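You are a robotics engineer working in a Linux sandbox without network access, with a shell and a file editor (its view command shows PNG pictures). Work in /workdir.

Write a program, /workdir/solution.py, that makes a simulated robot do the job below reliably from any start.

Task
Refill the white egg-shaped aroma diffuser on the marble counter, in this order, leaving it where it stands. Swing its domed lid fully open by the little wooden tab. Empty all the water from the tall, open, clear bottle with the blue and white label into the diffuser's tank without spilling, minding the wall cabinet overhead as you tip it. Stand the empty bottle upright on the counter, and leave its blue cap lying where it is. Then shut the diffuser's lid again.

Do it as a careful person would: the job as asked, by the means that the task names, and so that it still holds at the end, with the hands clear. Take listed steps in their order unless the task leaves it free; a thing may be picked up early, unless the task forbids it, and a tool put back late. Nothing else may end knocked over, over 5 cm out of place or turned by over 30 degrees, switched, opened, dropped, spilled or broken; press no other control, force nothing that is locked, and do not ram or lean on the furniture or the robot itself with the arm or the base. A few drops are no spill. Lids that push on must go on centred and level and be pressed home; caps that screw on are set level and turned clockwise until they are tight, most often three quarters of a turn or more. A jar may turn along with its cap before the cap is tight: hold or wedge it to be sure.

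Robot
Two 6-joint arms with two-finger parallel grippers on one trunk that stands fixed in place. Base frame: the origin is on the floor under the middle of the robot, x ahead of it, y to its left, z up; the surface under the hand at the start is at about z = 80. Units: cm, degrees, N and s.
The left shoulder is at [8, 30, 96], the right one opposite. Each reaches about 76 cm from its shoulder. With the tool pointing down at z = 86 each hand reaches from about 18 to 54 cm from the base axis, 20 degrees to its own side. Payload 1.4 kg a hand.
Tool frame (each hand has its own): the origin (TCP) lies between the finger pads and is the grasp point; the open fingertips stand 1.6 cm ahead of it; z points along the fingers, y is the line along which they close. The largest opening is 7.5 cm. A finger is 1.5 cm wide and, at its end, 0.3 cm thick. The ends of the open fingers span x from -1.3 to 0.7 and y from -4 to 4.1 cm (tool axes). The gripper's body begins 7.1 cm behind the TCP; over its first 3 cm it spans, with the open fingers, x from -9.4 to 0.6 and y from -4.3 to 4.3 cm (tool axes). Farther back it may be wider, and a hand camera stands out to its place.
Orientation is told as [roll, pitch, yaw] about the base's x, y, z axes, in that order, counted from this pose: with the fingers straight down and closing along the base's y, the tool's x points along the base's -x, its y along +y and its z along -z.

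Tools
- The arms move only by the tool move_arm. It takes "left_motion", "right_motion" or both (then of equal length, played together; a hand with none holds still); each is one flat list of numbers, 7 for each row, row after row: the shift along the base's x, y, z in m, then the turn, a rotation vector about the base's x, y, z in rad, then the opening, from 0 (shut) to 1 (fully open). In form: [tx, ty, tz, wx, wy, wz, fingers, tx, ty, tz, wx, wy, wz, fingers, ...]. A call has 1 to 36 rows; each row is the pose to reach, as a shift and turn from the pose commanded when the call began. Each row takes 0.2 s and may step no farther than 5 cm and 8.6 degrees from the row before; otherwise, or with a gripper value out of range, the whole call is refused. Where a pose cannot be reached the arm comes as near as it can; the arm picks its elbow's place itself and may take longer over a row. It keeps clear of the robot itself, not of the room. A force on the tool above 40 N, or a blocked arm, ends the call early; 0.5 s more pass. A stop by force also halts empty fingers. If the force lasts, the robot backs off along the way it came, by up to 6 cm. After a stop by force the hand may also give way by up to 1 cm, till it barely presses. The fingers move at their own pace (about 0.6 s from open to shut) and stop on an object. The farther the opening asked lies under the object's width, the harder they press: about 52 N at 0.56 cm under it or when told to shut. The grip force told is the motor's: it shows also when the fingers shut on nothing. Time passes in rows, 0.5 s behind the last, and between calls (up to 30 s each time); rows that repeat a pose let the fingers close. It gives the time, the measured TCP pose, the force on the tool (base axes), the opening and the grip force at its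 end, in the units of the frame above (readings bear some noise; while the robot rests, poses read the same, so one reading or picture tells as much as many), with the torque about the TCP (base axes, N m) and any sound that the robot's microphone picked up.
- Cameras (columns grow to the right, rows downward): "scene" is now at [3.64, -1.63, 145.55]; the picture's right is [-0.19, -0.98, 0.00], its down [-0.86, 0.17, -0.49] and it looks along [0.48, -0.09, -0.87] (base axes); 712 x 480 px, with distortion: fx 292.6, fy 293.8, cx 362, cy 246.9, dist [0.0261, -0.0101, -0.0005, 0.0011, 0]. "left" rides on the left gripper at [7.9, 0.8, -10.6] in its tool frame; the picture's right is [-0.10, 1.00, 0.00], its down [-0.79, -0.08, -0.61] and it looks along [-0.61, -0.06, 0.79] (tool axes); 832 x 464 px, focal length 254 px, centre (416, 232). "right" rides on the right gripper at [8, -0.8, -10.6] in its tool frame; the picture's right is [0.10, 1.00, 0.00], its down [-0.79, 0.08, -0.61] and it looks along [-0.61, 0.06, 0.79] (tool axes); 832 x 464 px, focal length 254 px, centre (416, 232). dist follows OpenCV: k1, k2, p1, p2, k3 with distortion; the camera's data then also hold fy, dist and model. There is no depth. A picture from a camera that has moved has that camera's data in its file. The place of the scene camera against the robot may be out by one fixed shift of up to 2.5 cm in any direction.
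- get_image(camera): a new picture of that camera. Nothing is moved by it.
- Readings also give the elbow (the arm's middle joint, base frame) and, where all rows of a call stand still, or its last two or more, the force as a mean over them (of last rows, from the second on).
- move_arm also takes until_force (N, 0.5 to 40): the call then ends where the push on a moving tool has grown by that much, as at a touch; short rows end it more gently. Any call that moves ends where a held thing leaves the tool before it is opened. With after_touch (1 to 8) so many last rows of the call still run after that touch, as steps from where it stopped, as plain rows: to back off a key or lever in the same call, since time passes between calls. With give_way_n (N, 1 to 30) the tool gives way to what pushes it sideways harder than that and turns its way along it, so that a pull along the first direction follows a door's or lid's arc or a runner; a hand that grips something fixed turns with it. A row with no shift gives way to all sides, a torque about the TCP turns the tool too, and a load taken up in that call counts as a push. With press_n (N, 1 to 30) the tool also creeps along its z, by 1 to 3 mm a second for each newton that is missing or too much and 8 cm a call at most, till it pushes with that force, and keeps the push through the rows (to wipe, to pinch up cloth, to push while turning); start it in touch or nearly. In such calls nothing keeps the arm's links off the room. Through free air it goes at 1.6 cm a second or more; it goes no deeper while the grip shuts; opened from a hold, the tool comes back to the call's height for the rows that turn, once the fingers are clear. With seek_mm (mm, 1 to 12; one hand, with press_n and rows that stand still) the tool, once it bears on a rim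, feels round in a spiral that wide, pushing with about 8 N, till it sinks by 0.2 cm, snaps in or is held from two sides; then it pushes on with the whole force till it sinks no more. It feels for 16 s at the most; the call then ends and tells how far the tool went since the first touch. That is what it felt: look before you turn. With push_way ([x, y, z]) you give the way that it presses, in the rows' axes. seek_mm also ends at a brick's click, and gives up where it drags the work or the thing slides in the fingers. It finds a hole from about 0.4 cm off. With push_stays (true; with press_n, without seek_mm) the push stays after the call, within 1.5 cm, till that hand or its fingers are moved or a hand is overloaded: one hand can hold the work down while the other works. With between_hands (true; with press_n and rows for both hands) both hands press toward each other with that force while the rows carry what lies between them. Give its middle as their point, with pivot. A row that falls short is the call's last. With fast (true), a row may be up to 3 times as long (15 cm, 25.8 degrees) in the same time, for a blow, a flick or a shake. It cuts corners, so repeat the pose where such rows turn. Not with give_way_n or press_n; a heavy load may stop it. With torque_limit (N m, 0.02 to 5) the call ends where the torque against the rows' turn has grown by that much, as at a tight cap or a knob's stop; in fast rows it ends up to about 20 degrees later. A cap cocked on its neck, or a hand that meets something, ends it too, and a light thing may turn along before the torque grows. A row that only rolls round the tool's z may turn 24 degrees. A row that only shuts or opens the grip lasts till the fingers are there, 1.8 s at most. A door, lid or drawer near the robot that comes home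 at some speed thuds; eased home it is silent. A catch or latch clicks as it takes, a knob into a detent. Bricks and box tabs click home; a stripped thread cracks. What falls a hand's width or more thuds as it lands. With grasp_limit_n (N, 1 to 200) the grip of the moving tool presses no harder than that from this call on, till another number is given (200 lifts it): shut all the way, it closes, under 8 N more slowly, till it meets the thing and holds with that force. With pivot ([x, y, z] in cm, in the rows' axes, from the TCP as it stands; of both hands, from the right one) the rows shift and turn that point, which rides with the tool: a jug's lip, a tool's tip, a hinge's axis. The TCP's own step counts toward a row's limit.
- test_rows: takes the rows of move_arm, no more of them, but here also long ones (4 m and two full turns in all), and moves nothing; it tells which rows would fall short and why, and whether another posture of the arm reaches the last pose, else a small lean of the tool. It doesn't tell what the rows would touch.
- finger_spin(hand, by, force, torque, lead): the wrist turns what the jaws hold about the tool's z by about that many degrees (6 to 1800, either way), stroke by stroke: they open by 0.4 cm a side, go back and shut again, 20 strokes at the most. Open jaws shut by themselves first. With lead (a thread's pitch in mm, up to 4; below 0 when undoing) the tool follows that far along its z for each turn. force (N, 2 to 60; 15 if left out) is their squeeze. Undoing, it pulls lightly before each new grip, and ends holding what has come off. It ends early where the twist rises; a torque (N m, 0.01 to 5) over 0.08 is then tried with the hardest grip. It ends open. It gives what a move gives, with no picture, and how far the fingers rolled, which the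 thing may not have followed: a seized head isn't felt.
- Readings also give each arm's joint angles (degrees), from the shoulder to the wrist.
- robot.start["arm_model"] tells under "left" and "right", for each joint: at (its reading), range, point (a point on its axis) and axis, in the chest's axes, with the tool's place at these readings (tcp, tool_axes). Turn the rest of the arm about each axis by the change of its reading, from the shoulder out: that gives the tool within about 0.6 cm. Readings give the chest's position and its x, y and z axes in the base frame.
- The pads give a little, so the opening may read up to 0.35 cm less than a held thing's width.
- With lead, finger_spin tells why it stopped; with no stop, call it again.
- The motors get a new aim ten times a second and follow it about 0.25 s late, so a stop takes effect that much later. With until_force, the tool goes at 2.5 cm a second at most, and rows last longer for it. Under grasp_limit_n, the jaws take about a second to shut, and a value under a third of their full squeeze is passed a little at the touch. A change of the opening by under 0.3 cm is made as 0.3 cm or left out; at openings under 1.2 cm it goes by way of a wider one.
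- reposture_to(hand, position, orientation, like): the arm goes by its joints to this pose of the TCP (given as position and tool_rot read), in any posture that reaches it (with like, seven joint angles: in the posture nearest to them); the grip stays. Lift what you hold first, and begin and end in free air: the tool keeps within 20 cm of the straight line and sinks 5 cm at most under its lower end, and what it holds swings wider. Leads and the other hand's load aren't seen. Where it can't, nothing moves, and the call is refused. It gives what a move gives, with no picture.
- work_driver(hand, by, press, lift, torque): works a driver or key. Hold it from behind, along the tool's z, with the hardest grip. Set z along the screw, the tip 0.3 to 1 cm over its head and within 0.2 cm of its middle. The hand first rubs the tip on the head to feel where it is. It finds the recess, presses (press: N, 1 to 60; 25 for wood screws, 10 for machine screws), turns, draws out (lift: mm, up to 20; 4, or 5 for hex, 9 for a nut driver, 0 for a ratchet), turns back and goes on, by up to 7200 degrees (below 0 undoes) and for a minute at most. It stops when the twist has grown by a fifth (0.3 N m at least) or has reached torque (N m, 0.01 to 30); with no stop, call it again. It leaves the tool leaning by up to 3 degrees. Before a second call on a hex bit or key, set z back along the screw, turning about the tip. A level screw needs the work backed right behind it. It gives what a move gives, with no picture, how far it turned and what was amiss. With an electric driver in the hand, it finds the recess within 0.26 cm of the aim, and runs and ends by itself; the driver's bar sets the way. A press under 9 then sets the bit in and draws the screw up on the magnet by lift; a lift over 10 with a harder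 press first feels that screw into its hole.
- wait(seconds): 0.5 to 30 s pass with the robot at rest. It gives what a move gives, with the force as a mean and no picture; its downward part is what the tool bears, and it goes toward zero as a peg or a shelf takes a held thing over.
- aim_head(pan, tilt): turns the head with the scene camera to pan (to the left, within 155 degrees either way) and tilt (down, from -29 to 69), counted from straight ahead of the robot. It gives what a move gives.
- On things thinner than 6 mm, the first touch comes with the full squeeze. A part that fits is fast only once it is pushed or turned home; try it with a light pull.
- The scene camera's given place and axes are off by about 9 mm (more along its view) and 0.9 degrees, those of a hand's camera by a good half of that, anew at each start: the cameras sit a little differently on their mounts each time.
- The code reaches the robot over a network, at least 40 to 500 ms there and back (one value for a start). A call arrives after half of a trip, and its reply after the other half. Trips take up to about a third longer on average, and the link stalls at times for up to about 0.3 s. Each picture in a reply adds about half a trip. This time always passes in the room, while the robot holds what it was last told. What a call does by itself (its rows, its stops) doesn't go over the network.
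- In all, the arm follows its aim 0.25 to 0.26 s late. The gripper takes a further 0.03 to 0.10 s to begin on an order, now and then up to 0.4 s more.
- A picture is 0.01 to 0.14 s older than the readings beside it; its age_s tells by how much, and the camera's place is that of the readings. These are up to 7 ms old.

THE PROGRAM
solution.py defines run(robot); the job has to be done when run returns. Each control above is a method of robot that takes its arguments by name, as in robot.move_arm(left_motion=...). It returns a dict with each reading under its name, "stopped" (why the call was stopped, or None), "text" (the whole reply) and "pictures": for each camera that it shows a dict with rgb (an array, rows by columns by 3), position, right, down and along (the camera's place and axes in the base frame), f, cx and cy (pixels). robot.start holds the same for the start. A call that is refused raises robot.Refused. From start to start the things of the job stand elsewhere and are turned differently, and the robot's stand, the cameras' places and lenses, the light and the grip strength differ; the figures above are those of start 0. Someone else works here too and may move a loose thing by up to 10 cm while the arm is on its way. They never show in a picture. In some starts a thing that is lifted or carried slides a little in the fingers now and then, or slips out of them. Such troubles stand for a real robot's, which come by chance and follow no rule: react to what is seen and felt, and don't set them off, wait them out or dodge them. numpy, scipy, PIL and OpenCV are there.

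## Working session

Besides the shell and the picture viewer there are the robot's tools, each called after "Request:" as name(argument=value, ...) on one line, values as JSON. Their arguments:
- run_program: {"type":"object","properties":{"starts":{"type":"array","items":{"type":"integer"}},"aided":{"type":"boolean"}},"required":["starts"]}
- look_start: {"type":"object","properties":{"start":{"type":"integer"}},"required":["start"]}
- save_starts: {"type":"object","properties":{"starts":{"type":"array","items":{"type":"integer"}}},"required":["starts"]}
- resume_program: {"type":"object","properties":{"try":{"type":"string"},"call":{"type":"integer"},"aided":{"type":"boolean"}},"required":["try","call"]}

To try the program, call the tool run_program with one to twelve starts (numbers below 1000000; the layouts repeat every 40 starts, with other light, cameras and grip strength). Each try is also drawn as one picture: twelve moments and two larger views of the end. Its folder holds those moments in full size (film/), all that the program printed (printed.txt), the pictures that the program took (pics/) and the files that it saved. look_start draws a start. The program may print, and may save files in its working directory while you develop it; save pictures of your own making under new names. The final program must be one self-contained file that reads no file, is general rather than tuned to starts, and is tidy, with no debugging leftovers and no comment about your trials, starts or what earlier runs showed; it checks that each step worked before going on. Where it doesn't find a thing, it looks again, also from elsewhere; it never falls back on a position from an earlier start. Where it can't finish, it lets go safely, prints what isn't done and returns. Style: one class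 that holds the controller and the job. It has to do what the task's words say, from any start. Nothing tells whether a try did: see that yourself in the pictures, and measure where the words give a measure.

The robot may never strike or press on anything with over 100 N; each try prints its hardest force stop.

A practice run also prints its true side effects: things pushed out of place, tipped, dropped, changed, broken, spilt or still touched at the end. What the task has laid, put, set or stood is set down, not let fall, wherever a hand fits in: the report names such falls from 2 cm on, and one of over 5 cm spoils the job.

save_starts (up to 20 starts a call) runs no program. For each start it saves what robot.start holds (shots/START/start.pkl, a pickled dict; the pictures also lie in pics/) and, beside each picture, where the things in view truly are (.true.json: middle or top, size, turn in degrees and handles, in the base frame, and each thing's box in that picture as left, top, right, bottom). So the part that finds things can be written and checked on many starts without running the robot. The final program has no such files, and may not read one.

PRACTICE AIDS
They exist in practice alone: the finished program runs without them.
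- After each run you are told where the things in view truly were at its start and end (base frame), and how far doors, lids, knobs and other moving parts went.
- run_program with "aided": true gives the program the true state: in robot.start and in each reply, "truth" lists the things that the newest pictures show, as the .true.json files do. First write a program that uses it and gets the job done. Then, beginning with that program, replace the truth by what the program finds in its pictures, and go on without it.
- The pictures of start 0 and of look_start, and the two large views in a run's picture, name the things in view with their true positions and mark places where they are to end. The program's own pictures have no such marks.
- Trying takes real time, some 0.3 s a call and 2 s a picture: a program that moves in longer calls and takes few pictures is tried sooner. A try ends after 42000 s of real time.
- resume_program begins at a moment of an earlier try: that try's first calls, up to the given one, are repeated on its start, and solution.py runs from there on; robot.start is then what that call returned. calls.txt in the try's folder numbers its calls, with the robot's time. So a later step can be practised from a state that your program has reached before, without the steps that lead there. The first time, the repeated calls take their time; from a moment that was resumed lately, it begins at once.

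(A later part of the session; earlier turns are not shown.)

```bash
cd /workdir && ls && cat build.sh && wc -l src/* dev/* && cat src/00_head.py
```

```text
build.sh
crops.py
dev
mont.py
pics
runs
shots
solution.py
src
start0
tab.py
v
#!/bin/bash
cd /workdir; cat src/*.py > dev/core.py; cat src/*.py "$@" > solution.py
   235 src/00_head.py
   457 src/10_vision.py
    61 src/20_motion.py
   189 src/30_plan.py
    25 dev/an.py
   502 dev/cal.pkl
   942 dev/core.py
    25 dev/e1.py
    33 dev/e2.py
    11 dev/e3.py
    10 dev/e4.py
     6 dev/e5.py
    12 dev/e6.py
    66 dev/kin.py
     9 dev/o1.py
    20 dev/o2.py
    15 dev/o3.py
    29 dev/o4.py
    28 dev/off.py
     9 dev/p1.py
     7 dev/t1.py
    31 dev/t2.py
    27 dev/t3.py
    20 dev/t4.py
    14 dev/t5.py
    51 dev/t6.py
    27 dev/t7.py
    14 dev/t8.py
   118 dev/trk.py
    34 dev/x1.py
    34 dev/x2.py
    28 dev/x_common.py
  3089 total
"""Refill the aroma diffuser: open its lid, empty the bottle into it, stand the bottle up, shut the lid.

Lengths are in cm and angles in radians. One Kalman filter holds where the things are and how far
the arms and cameras are from their readings; it is fed by fitting outlines to the pictures. Every
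motion is planned with the arm's own kinematics against a model of the room.
"""
import math
from types import SimpleNamespace

import cv2
import numpy as np
from scipy.ndimage import distance_transform_edt, grey_erosion, map_coordinates
from scipy.spatial.transform import Rotation

DEG = math.pi / 180
UP = np.array([0.0, 0.0, 1.0])
HANDS = ("right", "left")
SIDE = {"right": 1, "left": -1}

# The arm, from the shoulder out.
ARM_BASE = {hand: np.array([6.0, -30.0 * side, 96.0]) for hand, side in SIDE.items()}
SHOULDER, UPPER_ARM, FOREARM, WRIST, HAND, CRANK = 2.0, 26.4, 25.22, 7.4, 16.62, 4.4
FOREARM_BEND = 13.76 * DEG
JOINT_LOW = np.radians([-140, -84, 24, -86, 8, -116])
JOINT_HIGH = np.radians([140, 114, 166, 86, 172, 116])
JOINT_FRICTION = np.radians([0.28, 0.72, 0.58, 0.42, 0.3, 0.38])
REST = np.radians([8, -26, 135, 32, 90, 0])
TOOL_DOWN = np.diag([-1.0, 1.0, -1.0])
FULL_OPENING = 7.5
CAMERA_PLACE = {"right": np.array([8.02, -0.75, -10.52]), "left": np.array([7.91, 0.86, -10.63])}
CAMERA_AXES = {hand: np.array([[0.0975 * side, 0.9952, 0.0], [-0.7871, 0.0771 * side, -0.612],
                               [-0.6091, 0.0596 * side, 0.7908]]).T for hand, side in SIDE.items()}
# A finger's outline as its own camera sees it (tool axes, y counted outward from the pad).
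FINGER_OUTLINE = np.array([[-3.51, 0, -2.4], [-0.7, 0, 1.6], [0.59, 0, 1.6], [0.59, 0.26, 1.6],
                           [0.71, 0.66, -1.22], [0.74, 1.88, -4.2]])
FINGER_HULL = np.vstack([FINGER_OUTLINE, [[0.8, 2.6, -5.4], [0.8, 2.6, -6.5], [0.8, 0, -6.5], [-5, 0, -4]]])
PALM_HULL = np.array([[x, y, z] for x in (-9.2, 0.8) for y in (-4.5, 4.5) for z in (-5.4, -8.3)])
# Points on the ends of the shut fingers.
FINGERTIP = np.array([0.0, 0.0, 1.6])
FINGERTIP_POINTS = np.array([[0.6 - share * (1.3 + 0.7 * back), side * (0.26 + 0.145 * back), 1.6 - back]
                             for back in (0, 0.25, 0.5, 0.8, 1.1, 1.5, 1.9, 2.4, 3.0, 3.8)
                             for share in (0, 0.3, 0.65, 1) for side in (1, -1)])
# Balls (x, y, z, radius) that hold a finger and the rest of the hand; the first of them are the fingers' ends.
FINGER_BALLS = np.array([[-0.45, 0.13, 1.35, 0.3], [0.35, 0.13, 1.35, 0.3], [-1.3, 0.2, 0, 0.45], [0.3, 0.2, 0, 0.45],
                         [-2.3, 0.35, -1.5, 0.6], [0.2, 0.35, -1.5, 0.6], [-3.3, 0.6, -3.2, 0.9], [-0.1, 0.7, -3.2, 1.0],
                         [-0.4, 1.3, -5.2, 1.4], [-4.2, 1.3, -5.0, 1.4], [-7.7, 1.2, -5.3, 1.5]])
TIP_BALLS = 14
HAND_BALLS = np.array([[x, y, -7.2, 1.8] for x in (-7.8, -4.3, -0.7) for y in (-3.2, 0, 3.2)]
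                      + [[-4.4, 0, z, 3.1] for z in (-10.5, -13.5, -16.5)]
                      + [[8.6, 0, -11.3, 2.4], [4.5, 0, -11.3, 1.0], [1, 0, -11.3, 1.0]])

# The furniture, and the centimetre grid on which the things that stand about are mapped.
COUNTER, COUNTER_DEPTH = 80.0, 55.0
MAP_CORNER, MAP_SIZE = np.array([15.0, -62.0, COUNTER]), (72, 112, 40)
TILE_HEIGHT = 15.08
CABINET_HEIGHT, CABINET_DEPTH = 50.0, 25.0

# The diffuser as (radius, height) profiles; its x axis points from the hinge to the tab.
FOOT_PROFILE = np.array([[5.34, 0.0], [6.08, 1.2], [5.9, 3.6]])
BODY_PROFILE = np.array([[5.28, 3.6], [5.56, 5.5], [5.22, 8.3], [4.63, 11.0]])
DOME_PROFILE = np.array([[4.62, 11.05], [3.25, 12.9], [1.8, 13.65], [0.3, 14.1]])
HINGE = np.array([-4.8, 0.0, 11.1])
TAB_MIDDLE, TAB_HALF = np.array([4.94, 0.0, 11.5]), np.array([0.79, 1.11, 0.18])
LID_OPEN = 105 * DEG

# The bottle: its profile, and the heights of its blue band, label line and neck ring.
BOTTLE_RADIUS, BOTTLE_HEIGHT, NECK_RADIUS = 3.39, 18.8, 1.51
BOTTLE_PROFILE = np.array([[3.4, 0.0], [3.4, 13.5], [1.6, 17.0], [1.5, 18.8]])
BOTTLE_BALLS = np.array([[0, 0, z, r] for z, r in ((2.4, 3.8), (5.5, 3.7), (8.5, 3.7), (11.5, 3.7), (15, 2.7), (17.6, 1.8))])
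BAND_LOW, BAND_HIGH, LABEL_TOP, NECK_RING = 2.49, 4.12, 11.45, 17.31
# Ways to hold it (the tool's dip, the height of the grip), and from how far ahead and above the hand comes.
GRIPS = ((13 * DEG, 10.0), (22 * DEG, 10.3), (32 * DEG, 11.8))
APPROACH = (-7.0, 1.5)
# The pour: tilt, then how far the lip stays short of the tank's middle and over its rim.
POUR = np.array([[0, 11, 12], [15, 8.5, 10.8], [30, 5.5, 8.7], [44, 2.8, 6.2], [56, 1.5, 4.2], [68, 1.2, 3.0],
                 [80, 1.2, 2.3], [92, 1.1, 2.0], [104, 0.9, 2.0], [115, 0.6, 2.0], [125, 0.4, 2.0]]) * [DEG, 1, 1]

# Kinds of outline, told along the outline's outward normal.
COOLER, WARMER, BLUE_LINE, ANY_EDGE, TILE_EDGE, BRIGHTER = range(6)


def unit(v):
    return v / (np.linalg.norm(v, axis=-1, keepdims=True) + 1e-12)


def about(axis, angle):
    """Rotation matrices about the x (0), y (1) or z (2) axis."""
    angle = np.asarray(angle, float)
    i, j = (axis + 1) % 3, (axis + 2) % 3
    m = np.zeros(angle.shape + (3, 3))
    m[..., axis, axis] = 1
    m[..., i, i] = m[..., j, j] = np.cos(angle)
    m[..., j, i] = np.sin(angle)
    m[..., i, j] = -m[..., j, i]
    return m


def turn(vector):
    """The rotation matrices of rotation vectors."""
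    return Rotation.from_rotvec(vector).as_matrix()


def turn_vector(matrix):
    return Rotation.from_matrix(matrix).as_rotvec()


def tilted(xy):
    return turn([xy[0], xy[1], 0.0])


def rotate(matrix, vector):
    return np.einsum("...ij,...j->...i", matrix, vector)


def along(points, at):
    """Places on the broken lines through rows of points, with at running from 0 to 1."""
    at = np.asarray(at) * (points.shape[-2] - 1)
    k = np.minimum(at.astype(int), points.shape[-2] - 2)
    return points[..., k, :] + (points[..., k + 1, :] - points[..., k, :]) * (at - k)[..., None]


def tool_axes(heading, dip, roll):
    """Axes of a tool that points at a heading, dips under the level and is rolled about its fingers."""
    return about(2, heading) @ about(1, np.asarray(dip) - math.pi / 2) @ TOOL_DOWN @ about(2, roll)


def circle(radius, height, count=32):
    a = np.arange(count) * 2 * math.pi / count
    return np.column_stack([radius * np.cos(a), radius * np.sin(a), np.full(count, height)])


def revolve(profile):
    return np.vstack([circle(r, z) for r, z in profile])


def profile_distance(profile, points):
    """Signed distance, a little short at the edges, from the convex solid that a profile sweeps out."""
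    r, z = np.hypot(points[..., 0], points[..., 1]), points[..., 2]
    side = -np.inf
    for (r0, z0), (r1, z1) in zip(profile[:-1], profile[1:]):
        side = np.maximum(side, ((r - r0) * (z1 - z0) - (z - z0) * (r1 - r0)) / math.hypot(r1 - r0, z1 - z0))
    return np.maximum(side, np.maximum(profile[0, 1] - z, z - profile[-1, 1]))


def box_distance(middle, half, points):
    d = np.abs(points - middle) - half
    return np.linalg.norm(np.maximum(d, 0), axis=-1) + np.minimum(d.max(-1), 0)


def forward(hand, q):
    """The joints' places and the tool's pose for joint angles q (any leading shape)."""
    side, q = SIDE[hand], np.asarray(q, float)
    swing = about(2, side * q[..., 0])
    pitch = q[..., 1] + q[..., 2] + q[..., 3]
    shoulder = ARM_BASE[hand] + SHOULDER * swing[..., 0]
    elbow = shoulder + UPPER_ARM * (swing @ about(1, q[..., 1]))[..., 2]
    wrist = elbow + FOREARM * (swing @ about(1, q[..., 1] + q[..., 2] - FOREARM_BEND))[..., 2]
    link = swing @ about(1, pitch)
    knuckle = wrist + WRIST * link[..., 2]
    axes = link @ about(0, side * (q[..., 4] - math.pi / 2)) @ about(2, side * q[..., 5])
    tcp = knuckle + HAND * axes[..., 2] + CRANK * axes[..., 0]
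    return SimpleNamespace(shoulder=shoulder, elbow=elbow, wrist=wrist, knuckle=knuckle,
                           motor=-link[..., 0], tcp=tcp, axes=axes)


def inverse(hand, tcp, axes):
    """Joint angles for tool poses; a pose out of reach gets an elbow angle below its range."""
    side = SIDE[hand]
    w = tcp - HAND * axes[..., 2] - CRANK * axes[..., 0] - ARM_BASE[hand]
    swing = np.arctan2(w[..., 1], w[..., 0])
    local = about(2, -swing) @ axes
    z, x = local[..., 2], local[..., 0]
    pitch = np.arctan2(z[..., 0], z[..., 2]) % (2 * math.pi)
    u = np.hypot(w[..., 0], w[..., 1]) - SHOULDER - WRIST * np.sin(pitch)
    v = w[..., 2] - WRIST * np.cos(pitch)
    c = (u * u + v * v - UPPER_ARM ** 2 - FOREARM ** 2) / (2 * UPPER_ARM * FOREARM)
    bend = np.arccos(np.clip(c, -1, 1))
    lift = np.arctan2(u, v) - np.arctan2(FOREARM * np.sin(bend), UPPER_ARM + FOREARM * np.cos(bend))
    elbow = bend + FOREARM_BEND - np.maximum(c - 1, 0)
    x0 = np.stack([np.cos(pitch), np.zeros_like(pitch), -np.sin(pitch)], -1)
    roll = np.arctan2((x * np.cross(z, x0)).sum(-1), (x * x0).sum(-1))
    return np.stack([side * swing, lift, elbow, pitch - lift - elbow,
                     math.pi / 2 - side * np.arcsin(np.clip(z[..., 1], -1, 1)), side * roll], -1)


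def joint_room(q):
    """How far the joint nearest to an end of its range is from it."""
    return np.minimum(q - JOINT_LOW, JOINT_HIGH - q).min(-1)


def shortfall(value, wanted):
    """A cost that grows as a margin is used up, and is unbearable once it is gone."""
    return 4 * np.maximum(1 - value / wanted, 0) ** 2 + 1000 * (value < 0)


def cheapest_path(layers, toll):
    """The cheapest way through layers of costs on a grid, by one cell a layer at most; toll is by axis."""
    offsets = np.indices((3,) * len(toll)) - 1
    fees = np.tensordot(toll, np.abs(offsets), 1)
    totals = [layers[0]]
    for layer in layers[1:]:
        totals.append(layer + grey_erosion(totals[-1], structure=-fees, mode="nearest"))
    cells = [np.array(np.unravel_index(np.argmin(totals[-1]), layers[0].shape))]
    for total in totals[-2::-1]:
        near = np.clip(cells[-1] + offsets.reshape(len(toll), -1).T, 0, np.array(total.shape) - 1)
        cells.append(near[np.argmin(total[tuple(near.T)] + fees.ravel())])
    return np.array(cells[::-1]), totals[-1].min() / len(layers)


def grid(*axes):
    return np.stack(np.meshgrid(*axes, indexing="ij"), -1)


class Trouble(Exception):
    """Something did not go as planned."""


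class DiffuserRefill:
    """The controller and the job."""

    def __init__(self, robot):
        self.robot = robot
        self.random = np.random.default_rng(0)
        self.joints, self.width, self.force = {}, {}, {}
        self.read(robot.start)
        self.command = {hand: self.joints[hand].copy() for hand in HANDS}
        self.sag = {hand: np.zeros(6) for hand in HANDS}
        self.opening = {hand: FULL_OPENING for hand in HANDS}
        self.pictured_at = {hand: self.joints[hand].copy() for hand in HANDS}
        self.holder = None
        self.grip_axes = np.eye(3)
        self.clutter = np.full(MAP_SIZE, 50.0)
        self.side_wall = -45.0
        self.start_filter()
```

```bash
cd /workdir && cat src/10_vision.py
```

```text
    # ------------------------------------------------------------------ what is known

    def start_filter(self):
        """Lay out the state with the spread of each entry."""
        spreads = {"head": [1.6] * 3 + [0.6 * DEG] * 3, "wall": [5.0], "lid": [0.1 * DEG],
                   "diffuser": [3, 3, 0.1, 0.8 * DEG, 0.8 * DEG, 0.3], "bottle": [3, 3, 0.03, 0.003, 0.003]}
        for hand in HANDS:
            spreads[hand + " joints"] = np.radians([0.7, 1, 1, 2.5, 2, 2.5])
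            spreads[hand + " base"] = [1.3] * 3 + [0.7 * DEG] * 2
            spreads[hand + " rest"] = [0.12] * 3 + [0.2 * DEG] * 3
            spreads[hand + " mount"] = [0.4] * 3 + [0.3 * DEG] * 3
        ends = np.cumsum([len(s) for s in spreads.values()])
        self.part = {name: slice(end - len(s), end) for (name, s), end in zip(spreads.items(), ends)}
        self.spread = np.concatenate(list(spreads.values()))
        self.state = np.zeros(len(self.spread))
        self.cov = np.diag(self.spread ** 2)
        for hand in HANDS:
            # However the joints are off, the fingertips stay within millimetres of their reading.
            slope = self.slopes(lambda x: self.tool(hand, x)[0], self.entries(self.arm_parts(hand)))
            gain = self.cov @ slope.T @ np.linalg.inv(slope @ self.cov @ slope.T + 0.5 ** 2 * np.eye(3))
            self.cov -= gain @ slope @ self.cov

    @staticmethod
    def arm_parts(hand):
        return [hand + " joints", hand + " base", hand + " rest"]

    def entries(self, names):
        return np.concatenate([np.arange(len(self.state))[self.part[name]] for name in names])

    def get(self, name, x=None):
        return (self.state if x is None else x)[self.part[name]]

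    def reset(self, name, value, spread):
        """Forget a part of the state and start it anew."""
        part = self.part[name]
        self.state[part] = value
        self.cov[part, :] = self.cov[:, part] = 0
        self.cov[part, part] = np.diag(np.square(spread, dtype=float))

    def loosen(self, name, spread):
        """Allow for a part of the state having changed."""
        self.cov[self.part[name], self.part[name]] += np.diag(np.square(spread, dtype=float))

    def slopes(self, function, entries, x=None):
        x = self.state if x is None else x
        here = function(x)
        slope = np.zeros((len(here), len(x)))
        for k in entries:
            nudged = x.copy()
            nudged[k] += 1e-4
            slope[:, k] = (function(nudged) - here) * 1e4
        return slope

    def arm(self, hand, q, x=None):
        """Where the arm truly is at the joint readings q."""
        base, rest = self.get(hand + " base", x), self.get(hand + " rest", x)
        arm, lean = forward(hand, q + self.get(hand + " joints", x)), tilted(base[3:])
        for name in ("shoulder", "elbow", "wrist", "knuckle", "tcp"):
            setattr(arm, name, (getattr(arm, name) - ARM_BASE[hand]) @ lean.T + ARM_BASE[hand] + base[:3] + rest[:3])
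        arm.axes = turn(rest[3:]) @ lean @ arm.axes
        return arm

    def tool(self, hand, x=None):
        arm = self.arm(hand, self.joints[hand], x)
        return arm.tcp, arm.axes

    def solve(self, hand, tcp, axes):
        """The joint readings at which the tool truly has these poses."""
        base, rest = self.get(hand + " base"), self.get(hand + " rest")
        lean = tilted(base[3:])
        tcp = (tcp - ARM_BASE[hand] - base[:3] - rest[:3]) @ lean + ARM_BASE[hand]
        return inverse(hand, tcp, (turn(rest[3:]) @ lean).T @ axes) - self.get(hand + " joints")

    def diffuser(self, x=None):
        d = self.get("diffuser", x)
        return d[:3] + COUNTER * UP, tilted(d[3:5]) @ about(2, d[5])

    def lid(self, x=None, angle=None):
        """The frame in which the lid's shape is that of the shut lid."""
        origin, axes = self.diffuser(x)
        swung = axes @ about(1, -(self.get("lid", x)[0] if angle is None else np.asarray(angle)))
        return origin + axes @ HINGE - swung @ HINGE, swung

    def bottle_in_hand(self, x=None):
        b = self.get("bottle", x)
        return b[:3], self.grip_axes @ tilted(b[3:])

    def bottle(self, x=None):
        """The middle of the bottle's foot, and its axes."""
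        if self.holder is None:
            b = self.get("bottle", x)
            return b[:3] + COUNTER * UP, tilted(b[3:])
        tcp, axes = self.tool(self.holder, x)
        foot, held = self.bottle_in_hand(x)
        return tcp + axes @ foot, axes @ held

    # ------------------------------------------------------------------ pictures

    def view(self, camera, picture=None):
        """A new picture, as channels in which light and colour cast are mere offsets."""
        picture = picture or self.robot.get_image(camera=camera)["pictures"][camera]
        rgb = cv2.GaussianBlur(np.asarray(picture["rgb"], np.float32), (0, 0), 0.7)
        logs = np.log(rgb + 12)
        return SimpleNamespace(
            camera=camera, picture=picture, grey=rgb.mean(2), light=np.log(rgb.mean(2) + 12),
            warmth=logs[..., 0] - logs[..., 2], green=logs[..., 1] - logs[..., 0])

    def camera_pose(self, view, x=None):
        if view.camera == "scene":
            p, error = view.picture, self.get("head", x)
            return p["position"] + error[:3], np.column_stack([p["right"], p["down"], p["along"]]) @ turn(error[3:])
        tcp, axes = self.tool(view.camera, x)
        error = self.get(view.camera + " mount", x)
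        return tcp + axes @ (CAMERA_PLACE[view.camera] + error[:3]), axes @ turn(error[3:]) @ CAMERA_AXES[view.camera]

    @staticmethod
    def project(view, pose, points):
        p = view.picture
        local = (points - pose[0]) @ pose[1]
        depth = np.maximum(local[..., 2], 0.5)
        x, y = local[..., 0] / depth, local[..., 1] / depth
        if "dist" in p:
            k1, k2, p1, p2, k3 = p["dist"]
            rr = np.minimum(x * x + y * y, 3.0)
            gain = 1 + rr * (k1 + rr * (k2 + rr * k3))
            x, y = (x * gain + 2 * p1 * x * y + p2 * (rr + 2 * x * x), y * gain + p1 * (rr + 2 * y * y) + 2 * p2 * x * y)
        return np.stack([p["f"] * x + p["cx"], p.get("fy", p["f"]) * y + p["cy"]], -1)

    @staticmethod
    def sample(channel, pixels):
        return map_coordinates(channel, [pixels[..., 1], pixels[..., 0]], order=1, mode="nearest")

    @staticmethod
    def in_picture(view, pixels, border=3):
        rows, columns = view.grey.shape
        return ((pixels >= border) & (pixels < [columns - border, rows - border])).all(-1)

    @staticmethod
    def depth_inside(corners, pixels):
        """How far pixels lie inside the convex hull of some corners."""
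        hull = cv2.convexHull(np.clip(corners, -5000, 5000).astype(np.float32))[:, 0].astype(float)
        along = unit(np.roll(hull, -1, 0) - hull)
        offset = pixels[:, None] - hull
        return (along[:, 0] * offset[..., 1] - along[:, 1] * offset[..., 0]).min(1)

    def frames(self, view, x=None):
        """The pose of each thing that has outlines."""
        frames = {"diffuser": self.diffuser(x), "lid": self.lid(x), "bottle": self.bottle(x),
                  "wall": (np.array([self.get("wall", x)[0], 0, COUNTER]), np.eye(3))}
        if view.camera != "scene":
            frames["fingers"] = self.tool(view.camera, x)
        return frames

    def silhouette(self, view, pose, frame, corners, spacing):
        """Points and directions, in a thing's own frame, round the outline of a convex part of it."""
        world = corners @ frame[1].T + frame[0]
        if ((world - pose[0]) @ pose[1][:, 2]).min() < 1:
            return np.zeros((0, 3)), np.zeros((0, 3))
        pixels = self.project(view, pose, world).astype(np.float32)
        first = cv2.convexHull(pixels, returnPoints=False).ravel()
        second = np.roll(first, -1)
        lengths = np.linalg.norm(pixels[second] - pixels[first], axis=1)
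        reach = np.r_[0, np.cumsum(lengths)]
        count = int(np.clip(reach[-1] / spacing, 8, 110))
        at = (np.arange(count) + 0.5) * reach[-1] / count
        k = np.searchsorted(reach, at) - 1
        step = corners[second[k]] - corners[first[k]]
        return corners[first[k]] + step * ((at - reach[k]) / lengths[k])[:, None], unit(step)

    def outlines(self, view, things, x=None):
        """The outline points that the picture should show of these things."""
        pose, frames, found = self.camera_pose(view, x), self.frames(view, x), []

        def pixels_of(frame, points):
            return self.project(view, pose, points @ frames[frame][1].T + frames[frame][0])

        def add(name, frame, points, directions, kind, keep=True):
            keep = np.broadcast_to(keep, len(points))
            found.append((np.full(keep.sum(), name), np.full(keep.sum(), frame), points[keep], directions[keep],
                          np.broadcast_to(kind, len(points))[keep]))

        if "diffuser" in things:
            foot, body, dome = revolve(FOOT_PROFILE), revolve(BODY_PROFILE), revolve(DOME_PROFILE)
            tab = TAB_MIDDLE + TAB_HALF * np.array([[i, j, k] for i in (-1, 1) for j in (-1, 1) for k in (-1, 1)])
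            hulls = {"foot": pixels_of("diffuser", foot), "body": pixels_of("diffuser", body),
                     "dome": pixels_of("lid", dome), "tab": pixels_of("lid", tab)}
            points, directions = self.silhouette(view, pose, frames["diffuser"], foot, 5)
            add("foot", "diffuser", points, directions, COOLER,
                self.depth_inside(hulls["body"], pixels_of("diffuser", points)) < -3)
            for name, other, frame, corners in (("body", "dome", "diffuser", body), ("dome", "body", "lid", dome)):
                points, directions = self.silhouette(view, pose, frames[frame], corners, 5)
                pixels = pixels_of(frame, points)
                on_wood = self.depth_inside(hulls["foot"], pixels)
                add(name, frame, points, directions, np.where(on_wood > 0, WARMER, ANY_EDGE),
                    (np.abs(on_wood) > 2) & (self.depth_inside(hulls[other], pixels) < -1)
                    & (self.depth_inside(hulls["tab"], pixels) < -4))
            points, directions = self.silhouette(view, pose, frames["lid"], tab, 2.5)
            add("tab", "lid", points, directions, COOLER,
                self.depth_inside(hulls["foot"], pixels_of("lid", points))
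                < np.maximum(self.depth_inside(hulls["body"], pixels_of("lid", points)), -2))
        if "bottle" in things:
            eye = (pose[0] - frames["bottle"][0]) @ frames["bottle"][1]
            for name, radius, height, kind in (("band", BOTTLE_RADIUS, BAND_LOW, COOLER),
                                               ("band", BOTTLE_RADIUS, BAND_HIGH, WARMER),
                                               ("line", BOTTLE_RADIUS, LABEL_TOP, BLUE_LINE),
                                               ("ring", NECK_RADIUS, NECK_RING, BLUE_LINE)):
                points = circle(radius, height, 24 if name == "ring" else 48)
                outward = unit(points * [1, 1, 0])
                facing = (outward * unit(eye - points)).sum(1)
                seen = facing > 0.15 if name == "band" else (facing > 0.1) | (eye[2] > height + 3)
                add(name, "bottle", points, np.cross(UP, outward), kind, seen)
            label = np.vstack([circle(BOTTLE_RADIUS, BAND_LOW, 48), circle(BOTTLE_RADIUS, LABEL_TOP, 48)])
            points, directions = self.silhouette(view, pose, frames["bottle"], label, 6)
            add("label", "bottle", points, directions, ANY_EDGE, np.abs(directions[:, 2]) > 0.9)
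        if "wall" in things:
            points = np.array([[0, y, TILE_HEIGHT] for y in np.arange(-40, 50, 2.5)])
            add("tiles", "wall", points, np.tile([0.0, 1, 0], (len(points), 1)), TILE_EDGE)
        if "fingers" in things and view.camera != "scene":
            at = np.r_[np.linspace(0.1, 0.9, 7), 1.5, 2.5, np.linspace(3.2, 3.85, 4), np.linspace(4.1, 4.9, 7)]
            at = at[at > 2] if self.width[view.camera] < 2.5 else at
            k = at.astype(int)
            for side in (1, -1):
                corners = (FINGER_OUTLINE + [0, self.width[view.camera] / 2, 0]) * [1, side, 1]
                step = corners[k + 1] - corners[k]
                add("fingers", "fingers", corners[k] + step * (at - k)[:, None], side * unit(step), BRIGHTER)
        name, frame, point, direction, kind = (np.concatenate(column) for column in zip(*found))
        model = SimpleNamespace(name=name, frame=frame, point=point, direction=direction, kind=kind)
        keep = self.visible(view, pose, frames, model, x)
        return SimpleNamespace(**{key: value[keep] for key, value in vars(model).items()})

    @staticmethod
    def placed(frames, model, ahead=0.0):
        world = model.point + ahead * model.direction
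        for name, (origin, axes) in frames.items():
            mine = model.frame == name
            world[mine] = world[mine] @ axes.T + origin
        return world

    def visible(self, view, pose, frames, model, x):
        """Which outline points neither a thing nor an arm hides."""
        world = self.placed(frames, model)
        pixels = self.project(view, pose, world)
        keep = ((world - pose[0]) @ pose[1][:, 2] > 2) & self.in_picture(view, pixels, -40)
        distance = np.linalg.norm(pose[0] - world, axis=1)
        sight = unit(pose[0] - world)
        steps = np.minimum(np.r_[0.4, 0.8, 1.4, np.arange(2.2, 70, 1.6)], distance[:, None])
        ray = world[:, None] + steps[..., None] * sight[:, None]
        local = {name: (ray - origin) @ axes for name, (origin, axes) in frames.items()}
        for frame, profile in (("diffuser", BODY_PROFILE), ("diffuser", FOOT_PROFILE), ("lid", DOME_PROFILE)):
            keep &= profile_distance(profile, local[frame]).min(1) > -0.12
        keep &= (profile_distance(BOTTLE_PROFILE, local["bottle"]).min(1) > 0.2) | (model.frame == "bottle")
        for hand in HANDS:
            if hand == view.camera:
                tcp, axes = frames["fingers"]
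                for corners in [PALM_HULL] + [(FINGER_HULL + [0, self.width[hand] / 2, 0]) * [1, s, 1] for s in (1, -1)]:
                    inside = self.depth_inside(self.project(view, pose, corners @ axes.T + tcp), pixels)
                    keep &= (inside < -4) | (model.frame == "fingers") | ((world - tcp) @ axes[:, 0] > 1.5)
            else:
                centres, radii = self.spheres(self.arm(hand, self.joints[hand], x), self.width[hand])
                offset = centres - world[:, None]
                along = np.clip((offset * sight[:, None]).sum(-1), 0, distance[:, None])
                miss = np.linalg.norm(offset - along[..., None] * sight[:, None], axis=-1)
                keep &= (miss > radii).all(1) | (model.frame == "fingers")
        return keep

    def drawn(self, view, model, x, ahead=0.0):
        return self.project(view, self.camera_pose(view, x), self.placed(self.frames(view, x), model, ahead))

    def normals(self, view, model, x):
        pixels = self.drawn(view, model, x)
        along = unit(self.drawn(view, model, x, 0.02) - pixels)
        return pixels, np.column_stack([along[:, 1], -along[:, 0]])

    def find_edges(self, view, model, pixels, normals, reach):
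        """For each outline point, how far along its normal its kind of edge lies, and whether there is one."""
        offsets = np.arange(-reach, reach + 0.01, 0.5)
        line = pixels[:, None] + normals[:, None] * offsets[:, None]

        def at(channel, shift):
            return self.sample(channel, line + shift * normals[:, None])

        warmer = at(view.warmth, 1.2) - at(view.warmth, -1.2)
        strength = np.choose(model.kind[:, None], [
            -warmer, warmer, (at(view.warmth, -3) + at(view.warmth, 3)) / 2 - at(view.warmth, 0),
            2 * np.abs(at(view.light, 1) - at(view.light, -1)) + np.abs(warmer),
            3 * np.abs(at(view.green, 1.2) - at(view.green, -1.2)),
            (at(view.grey, 1) - at(view.grey, -1)) / 150 * (at(view.grey, -3) < 110)])
        rows = np.arange(len(pixels))
        best = np.clip(np.argmax(strength * (1 - 0.3 * (offsets / reach) ** 2), 1), 1, len(offsets) - 2)
        before, peak, after = (strength[rows, best + k] for k in (-1, 0, 1))
        curve = np.minimum(before - 2 * peak + after, -1e-6)
        shift = offsets[best] + 0.5 * np.clip(0.5 * (before - after) / curve, -1, 1)
        found = (peak > np.where(model.kind == BLUE_LINE, 0.08, 0.13)) & (peak >= 0.97 * np.maximum(before, after))
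        return shift, found & self.in_picture(view, line[rows, best])

    def rough_fit(self, view, things, entries):
        """Search the filter's widest doubts for the state whose coloured outlines fall on coloured edges."""
        model = self.outlines(view, things)
        use = model.kind <= BLUE_LINE
        if use.sum() < 10:
            return self.state.copy()
        model = SimpleNamespace(**{key: value[use] for key, value in vars(model).items()})
        pixels, normals = self.normals(view, model, self.state)
        values, vectors = np.linalg.eigh(self.cov)
        root = vectors * np.sqrt(np.maximum(values, 0))
        slope = self.slopes(lambda x: self.drawn(view, model, x).ravel(), entries) @ root
        _, sizes, modes = np.linalg.svd(slope, full_matrices=False)
        sizes, modes = sizes[:8] / math.sqrt(len(pixels)), modes[:8]
        moves, sign = slope @ modes.T, np.where(model.kind == COOLER, -1, 1)
        rows, columns = view.grey.shape
        best = np.zeros((1, len(modes)))
        for blur, width in ((5.0, 60.0), (3.5, 8.0), (2.0, 3.5), (1.5, 2.0)):
            smooth = cv2.GaussianBlur(view.warmth, (0, 0), blur)
            across, down = (cv2.Sobel(smooth, -1, i, 1 - i) * blur / 3.2 for i in (1, 0))
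            valley = (cv2.GaussianBlur(view.warmth, (0, 0), 2.5 * blur) - smooth) * blur
            tries = best[self.random.integers(len(best), size=2000)]
            tries = tries + self.random.normal(size=tries.shape) * np.minimum(1.3, width / sizes)
            tries[:len(best)] = best
            at = np.rint(pixels + (tries @ moves.T).reshape(len(tries), -1, 2)).astype(int)
            u, v = np.clip(at[..., 0], 0, columns - 1), np.clip(at[..., 1], 0, rows - 1)
            strength = np.where(model.kind == BLUE_LINE, valley[v, u],
                                sign * (across[v, u] * normals[:, 0] + down[v, u] * normals[:, 1]))
            score = (np.clip(strength, -0.15, 0.4) * self.in_picture(view, at)).sum(1) - 0.25 * (tries ** 2).sum(1)
            best = tries[np.argsort(-score)[:12]]
        return self.state + root @ modes.T @ best[0]

    def fit(self, view, things, needed=()):
        """Fit the outlines of some things to a picture, and tell what share of each outline was found.

        The filter takes the result only if the things that are needed were found.
        """
        if view.camera == "scene":
            names = ["head"]
        else:
            names = self.arm_parts(view.camera) + [view.camera + " mount"]
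            self.age_rest(view.camera)
            things = tuple(things) + ("fingers",)
        if self.holder not in (None, view.camera) and "bottle" in things:
            names += self.arm_parts(self.holder)
            self.age_rest(self.holder)
        names += [name for name in ("diffuser", "bottle", "wall") if name in things] + ["lid"]
        entries = self.entries(names)
        x, information = self.rough_fit(view, things, entries), np.linalg.inv(self.cov)
        unsure = view.camera != "scene" and np.diag(self.cov)[self.part[view.camera + " mount"]][1] > 0.04
        for reach in (6, 6, 5, 4, 3, 2.5, 2.5):
            model = self.outlines(view, things, x)
            pixels, normals = self.normals(view, model, x)
            shift, found = self.find_edges(view, model, pixels, normals, reach)
            scale = np.full(len(shift), reach / 3.5)
            if unsure and reach > 4:
                fingers = model.kind == BRIGHTER
                far_shift, far_found = self.find_edges(view, model, pixels, normals, 20)
                shift[fingers], found[fingers], scale[fingers] = far_shift[fingers], far_found[fingers], 6
            slope = self.slopes(lambda y: (self.drawn(view, model, y) * normals).sum(1), entries, x)
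            trust = found / np.where(model.kind == ANY_EDGE, 2.2, 1.2) ** 2
            step = np.zeros(len(x))
            for _ in range(4):
                weight = trust / (1 + ((shift - slope @ step) / scale) ** 2)
                total = information + slope.T @ (slope * weight[:, None])
                step = np.linalg.solve(total, slope.T @ (weight * shift) - information @ (x - self.state))
            x = x + step
        good, shown = found & (np.abs(shift - slope @ step) < 1.3), self.in_picture(view, pixels)
        result = SimpleNamespace(state=x, model=model, good=good, shown=shown, share={}, count={})
        groups = {"diffuser": np.isin(model.name, ("foot", "body", "dome", "tab")), "bottle": model.frame == "bottle"}
        groups.update({name: model.name == name for name in ("tab", "foot", "dome", "band", "ring", "tiles", "fingers")})
        for name, mine in groups.items():
            result.count[name] = int((good & mine).sum())
            clear = mine & shown & ((model.kind != ANY_EDGE) | good | (name == "dome"))
            result.share[name] = result.count[name] / max(clear.sum(), 1)
        result.ok = all(result.share[name] > 0.55 and result.count[name] >= (6 if name == "tab" else 20) for name in needed)
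        if result.ok:
            self.state, self.cov = x, np.linalg.inv(total)
        return result

    def age_rest(self, hand):
        """What the arm's model leaves unexplained holds only near the posture where it was seen."""
        keep = math.exp(-np.sum(((self.joints[hand] - self.pictured_at[hand]) / (40 * DEG)) ** 2)) * 0.95
        part = self.part[hand + " rest"]
        self.state[part] *= keep
        self.cov[part, :] *= keep
        self.cov[:, part] *= keep
        self.loosen(hand + " rest", self.spread[part] * math.sqrt(1 - keep ** 2))
        self.pictured_at[hand] = self.joints[hand].copy()

    # ------------------------------------------------------------------ searching the counter

    def search_counter(self, view, score):
        """The place on the counter that scores best; score gets a function that reads rings round each place."""
        pose = self.camera_pose(view)
        places = np.stack(np.meshgrid(np.arange(20, 82, 0.6), np.arange(-48, 30, 0.6)), -1).reshape(-1, 2)
        facing = np.arctan2(*(pose[0][:2] - places).T[::-1])

        def ring(channel, radius, height, span=65, count=9):
            a = facing[:, None] + np.radians(np.linspace(-span, span, count))
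            points = np.stack([places[:, :1] + radius * np.cos(a), places[:, 1:] + radius * np.sin(a),
                               np.full(a.shape, COUNTER + height)], -1)
            return self.sample(channel, self.project(view, pose, points))

        scores = score(ring)
        return places[np.argmax(scores)], scores.max()

    def search_diffuser(self, view):
        """Look for a wooden band under a plain white body."""
        def score(ring):
            wood = ring(view.warmth, 6.0, 2.4, 80, 11)
            white = [ring(view.warmth, r, z) for r, z in ((5.5, 5.5), (5.2, 8.3), (3.0, 12.5))]
            light = np.hstack([ring(view.light, r, z) for r, z in ((5.5, 5.5), (5.2, 8.3), (3.0, 12.5))])
            inner = np.clip(wood - ring(view.warmth, 5.4, 5.8, 60, 11), 0, 0.7).mean(1)
            outer = np.clip(wood - ring(view.warmth, 7.6, 0, 80, 11), 0, 0.7).mean(1)
            neutral = np.median(view.warmth[view.light > np.median(view.light)])
            plain = np.clip(np.abs(np.hstack(white) - neutral), 0, 0.5).mean(1)
            dark = np.clip(np.median(view.light) - light, 0, 0.5).mean(1)
            return np.minimum(inner, outer) + 0.5 * (inner + outer) - plain - dark
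        return self.search_counter(view, score)

    def search_bottle(self, view):
        """Look for a blue band, a blue line and a blue ring over one another."""
        valley = cv2.GaussianBlur(view.warmth, (0, 0), 3.0) - view.warmth

        def score(ring):
            band = ring(view.warmth, BOTTLE_RADIUS, (BAND_LOW + BAND_HIGH) / 2)
            above, below = ring(view.warmth, BOTTLE_RADIUS, 6.5), ring(view.warmth, BOTTLE_RADIUS + 1, 0)
            stripe = np.clip(np.minimum(above, below) - band, 0, 0.5).mean(1)
            line = np.clip(ring(valley, BOTTLE_RADIUS, LABEL_TOP, 165, 12), -0.1, 0.15).mean(1)
            neck = np.clip(ring(valley, NECK_RADIUS, NECK_RING, 165, 12), -0.1, 0.3).mean(1)
            return stripe + line + 1.5 * neck
        return self.search_counter(view, score)

    def tab_strength(self, view, origins, axes):
        """How much the picture shows a small wooden patch where each of these lid frames has its tab."""
        pose = self.camera_pose(view)
        offsets = np.array([[0.3, 0, 0], [0.3, 0.6, 0], [0.3, -0.6, 0]])
        world = origins[..., None, :] + np.einsum("...ij,kj->...ki", axes, TAB_MIDDLE + offsets)
        pixels = self.project(view, pose, world)
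        size = view.picture["f"] * 2.3 / np.linalg.norm(world[:, 0] - pose[0], axis=1)
        around = self.sample(view.warmth, pixels[:, :1] + size[:, None, None] * circle(1, 0, 12)[:, :2])
        patch = self.sample(view.warmth, pixels).mean(1)
        return (patch - np.sort(around, 1)[:, -4]) * self.in_picture(view, pixels[:, 0])

    def search_tab(self, view):
        """Which way the tab points, the lid being shut."""
        yaws = np.radians(np.arange(-180, 180, 2.0))
        strength = self.tab_strength(view, np.tile(self.diffuser()[0], (len(yaws), 1)), about(2, yaws))
        return yaws[np.argmax(strength)], strength.max()

    def search_wall(self, view):
        """How far ahead the green tiles stand."""
        pose, xs = self.camera_pose(view), np.arange(55, 105, 0.4)

        def row(dx, height):
            points = np.stack(np.broadcast_arrays(xs[:, None] + dx, np.arange(-30, 30, 2.0), COUNTER + height), -1)
            return self.sample(view.green, self.project(view, pose, points))

        score = (np.median(row(0, TILE_HEIGHT - 1) - row(0, TILE_HEIGHT + 1), 1)
                 + np.median(row(0, 1.5) - row(-1.5, 0), 1))
        return xs[np.argmax(score)], score.max()
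```

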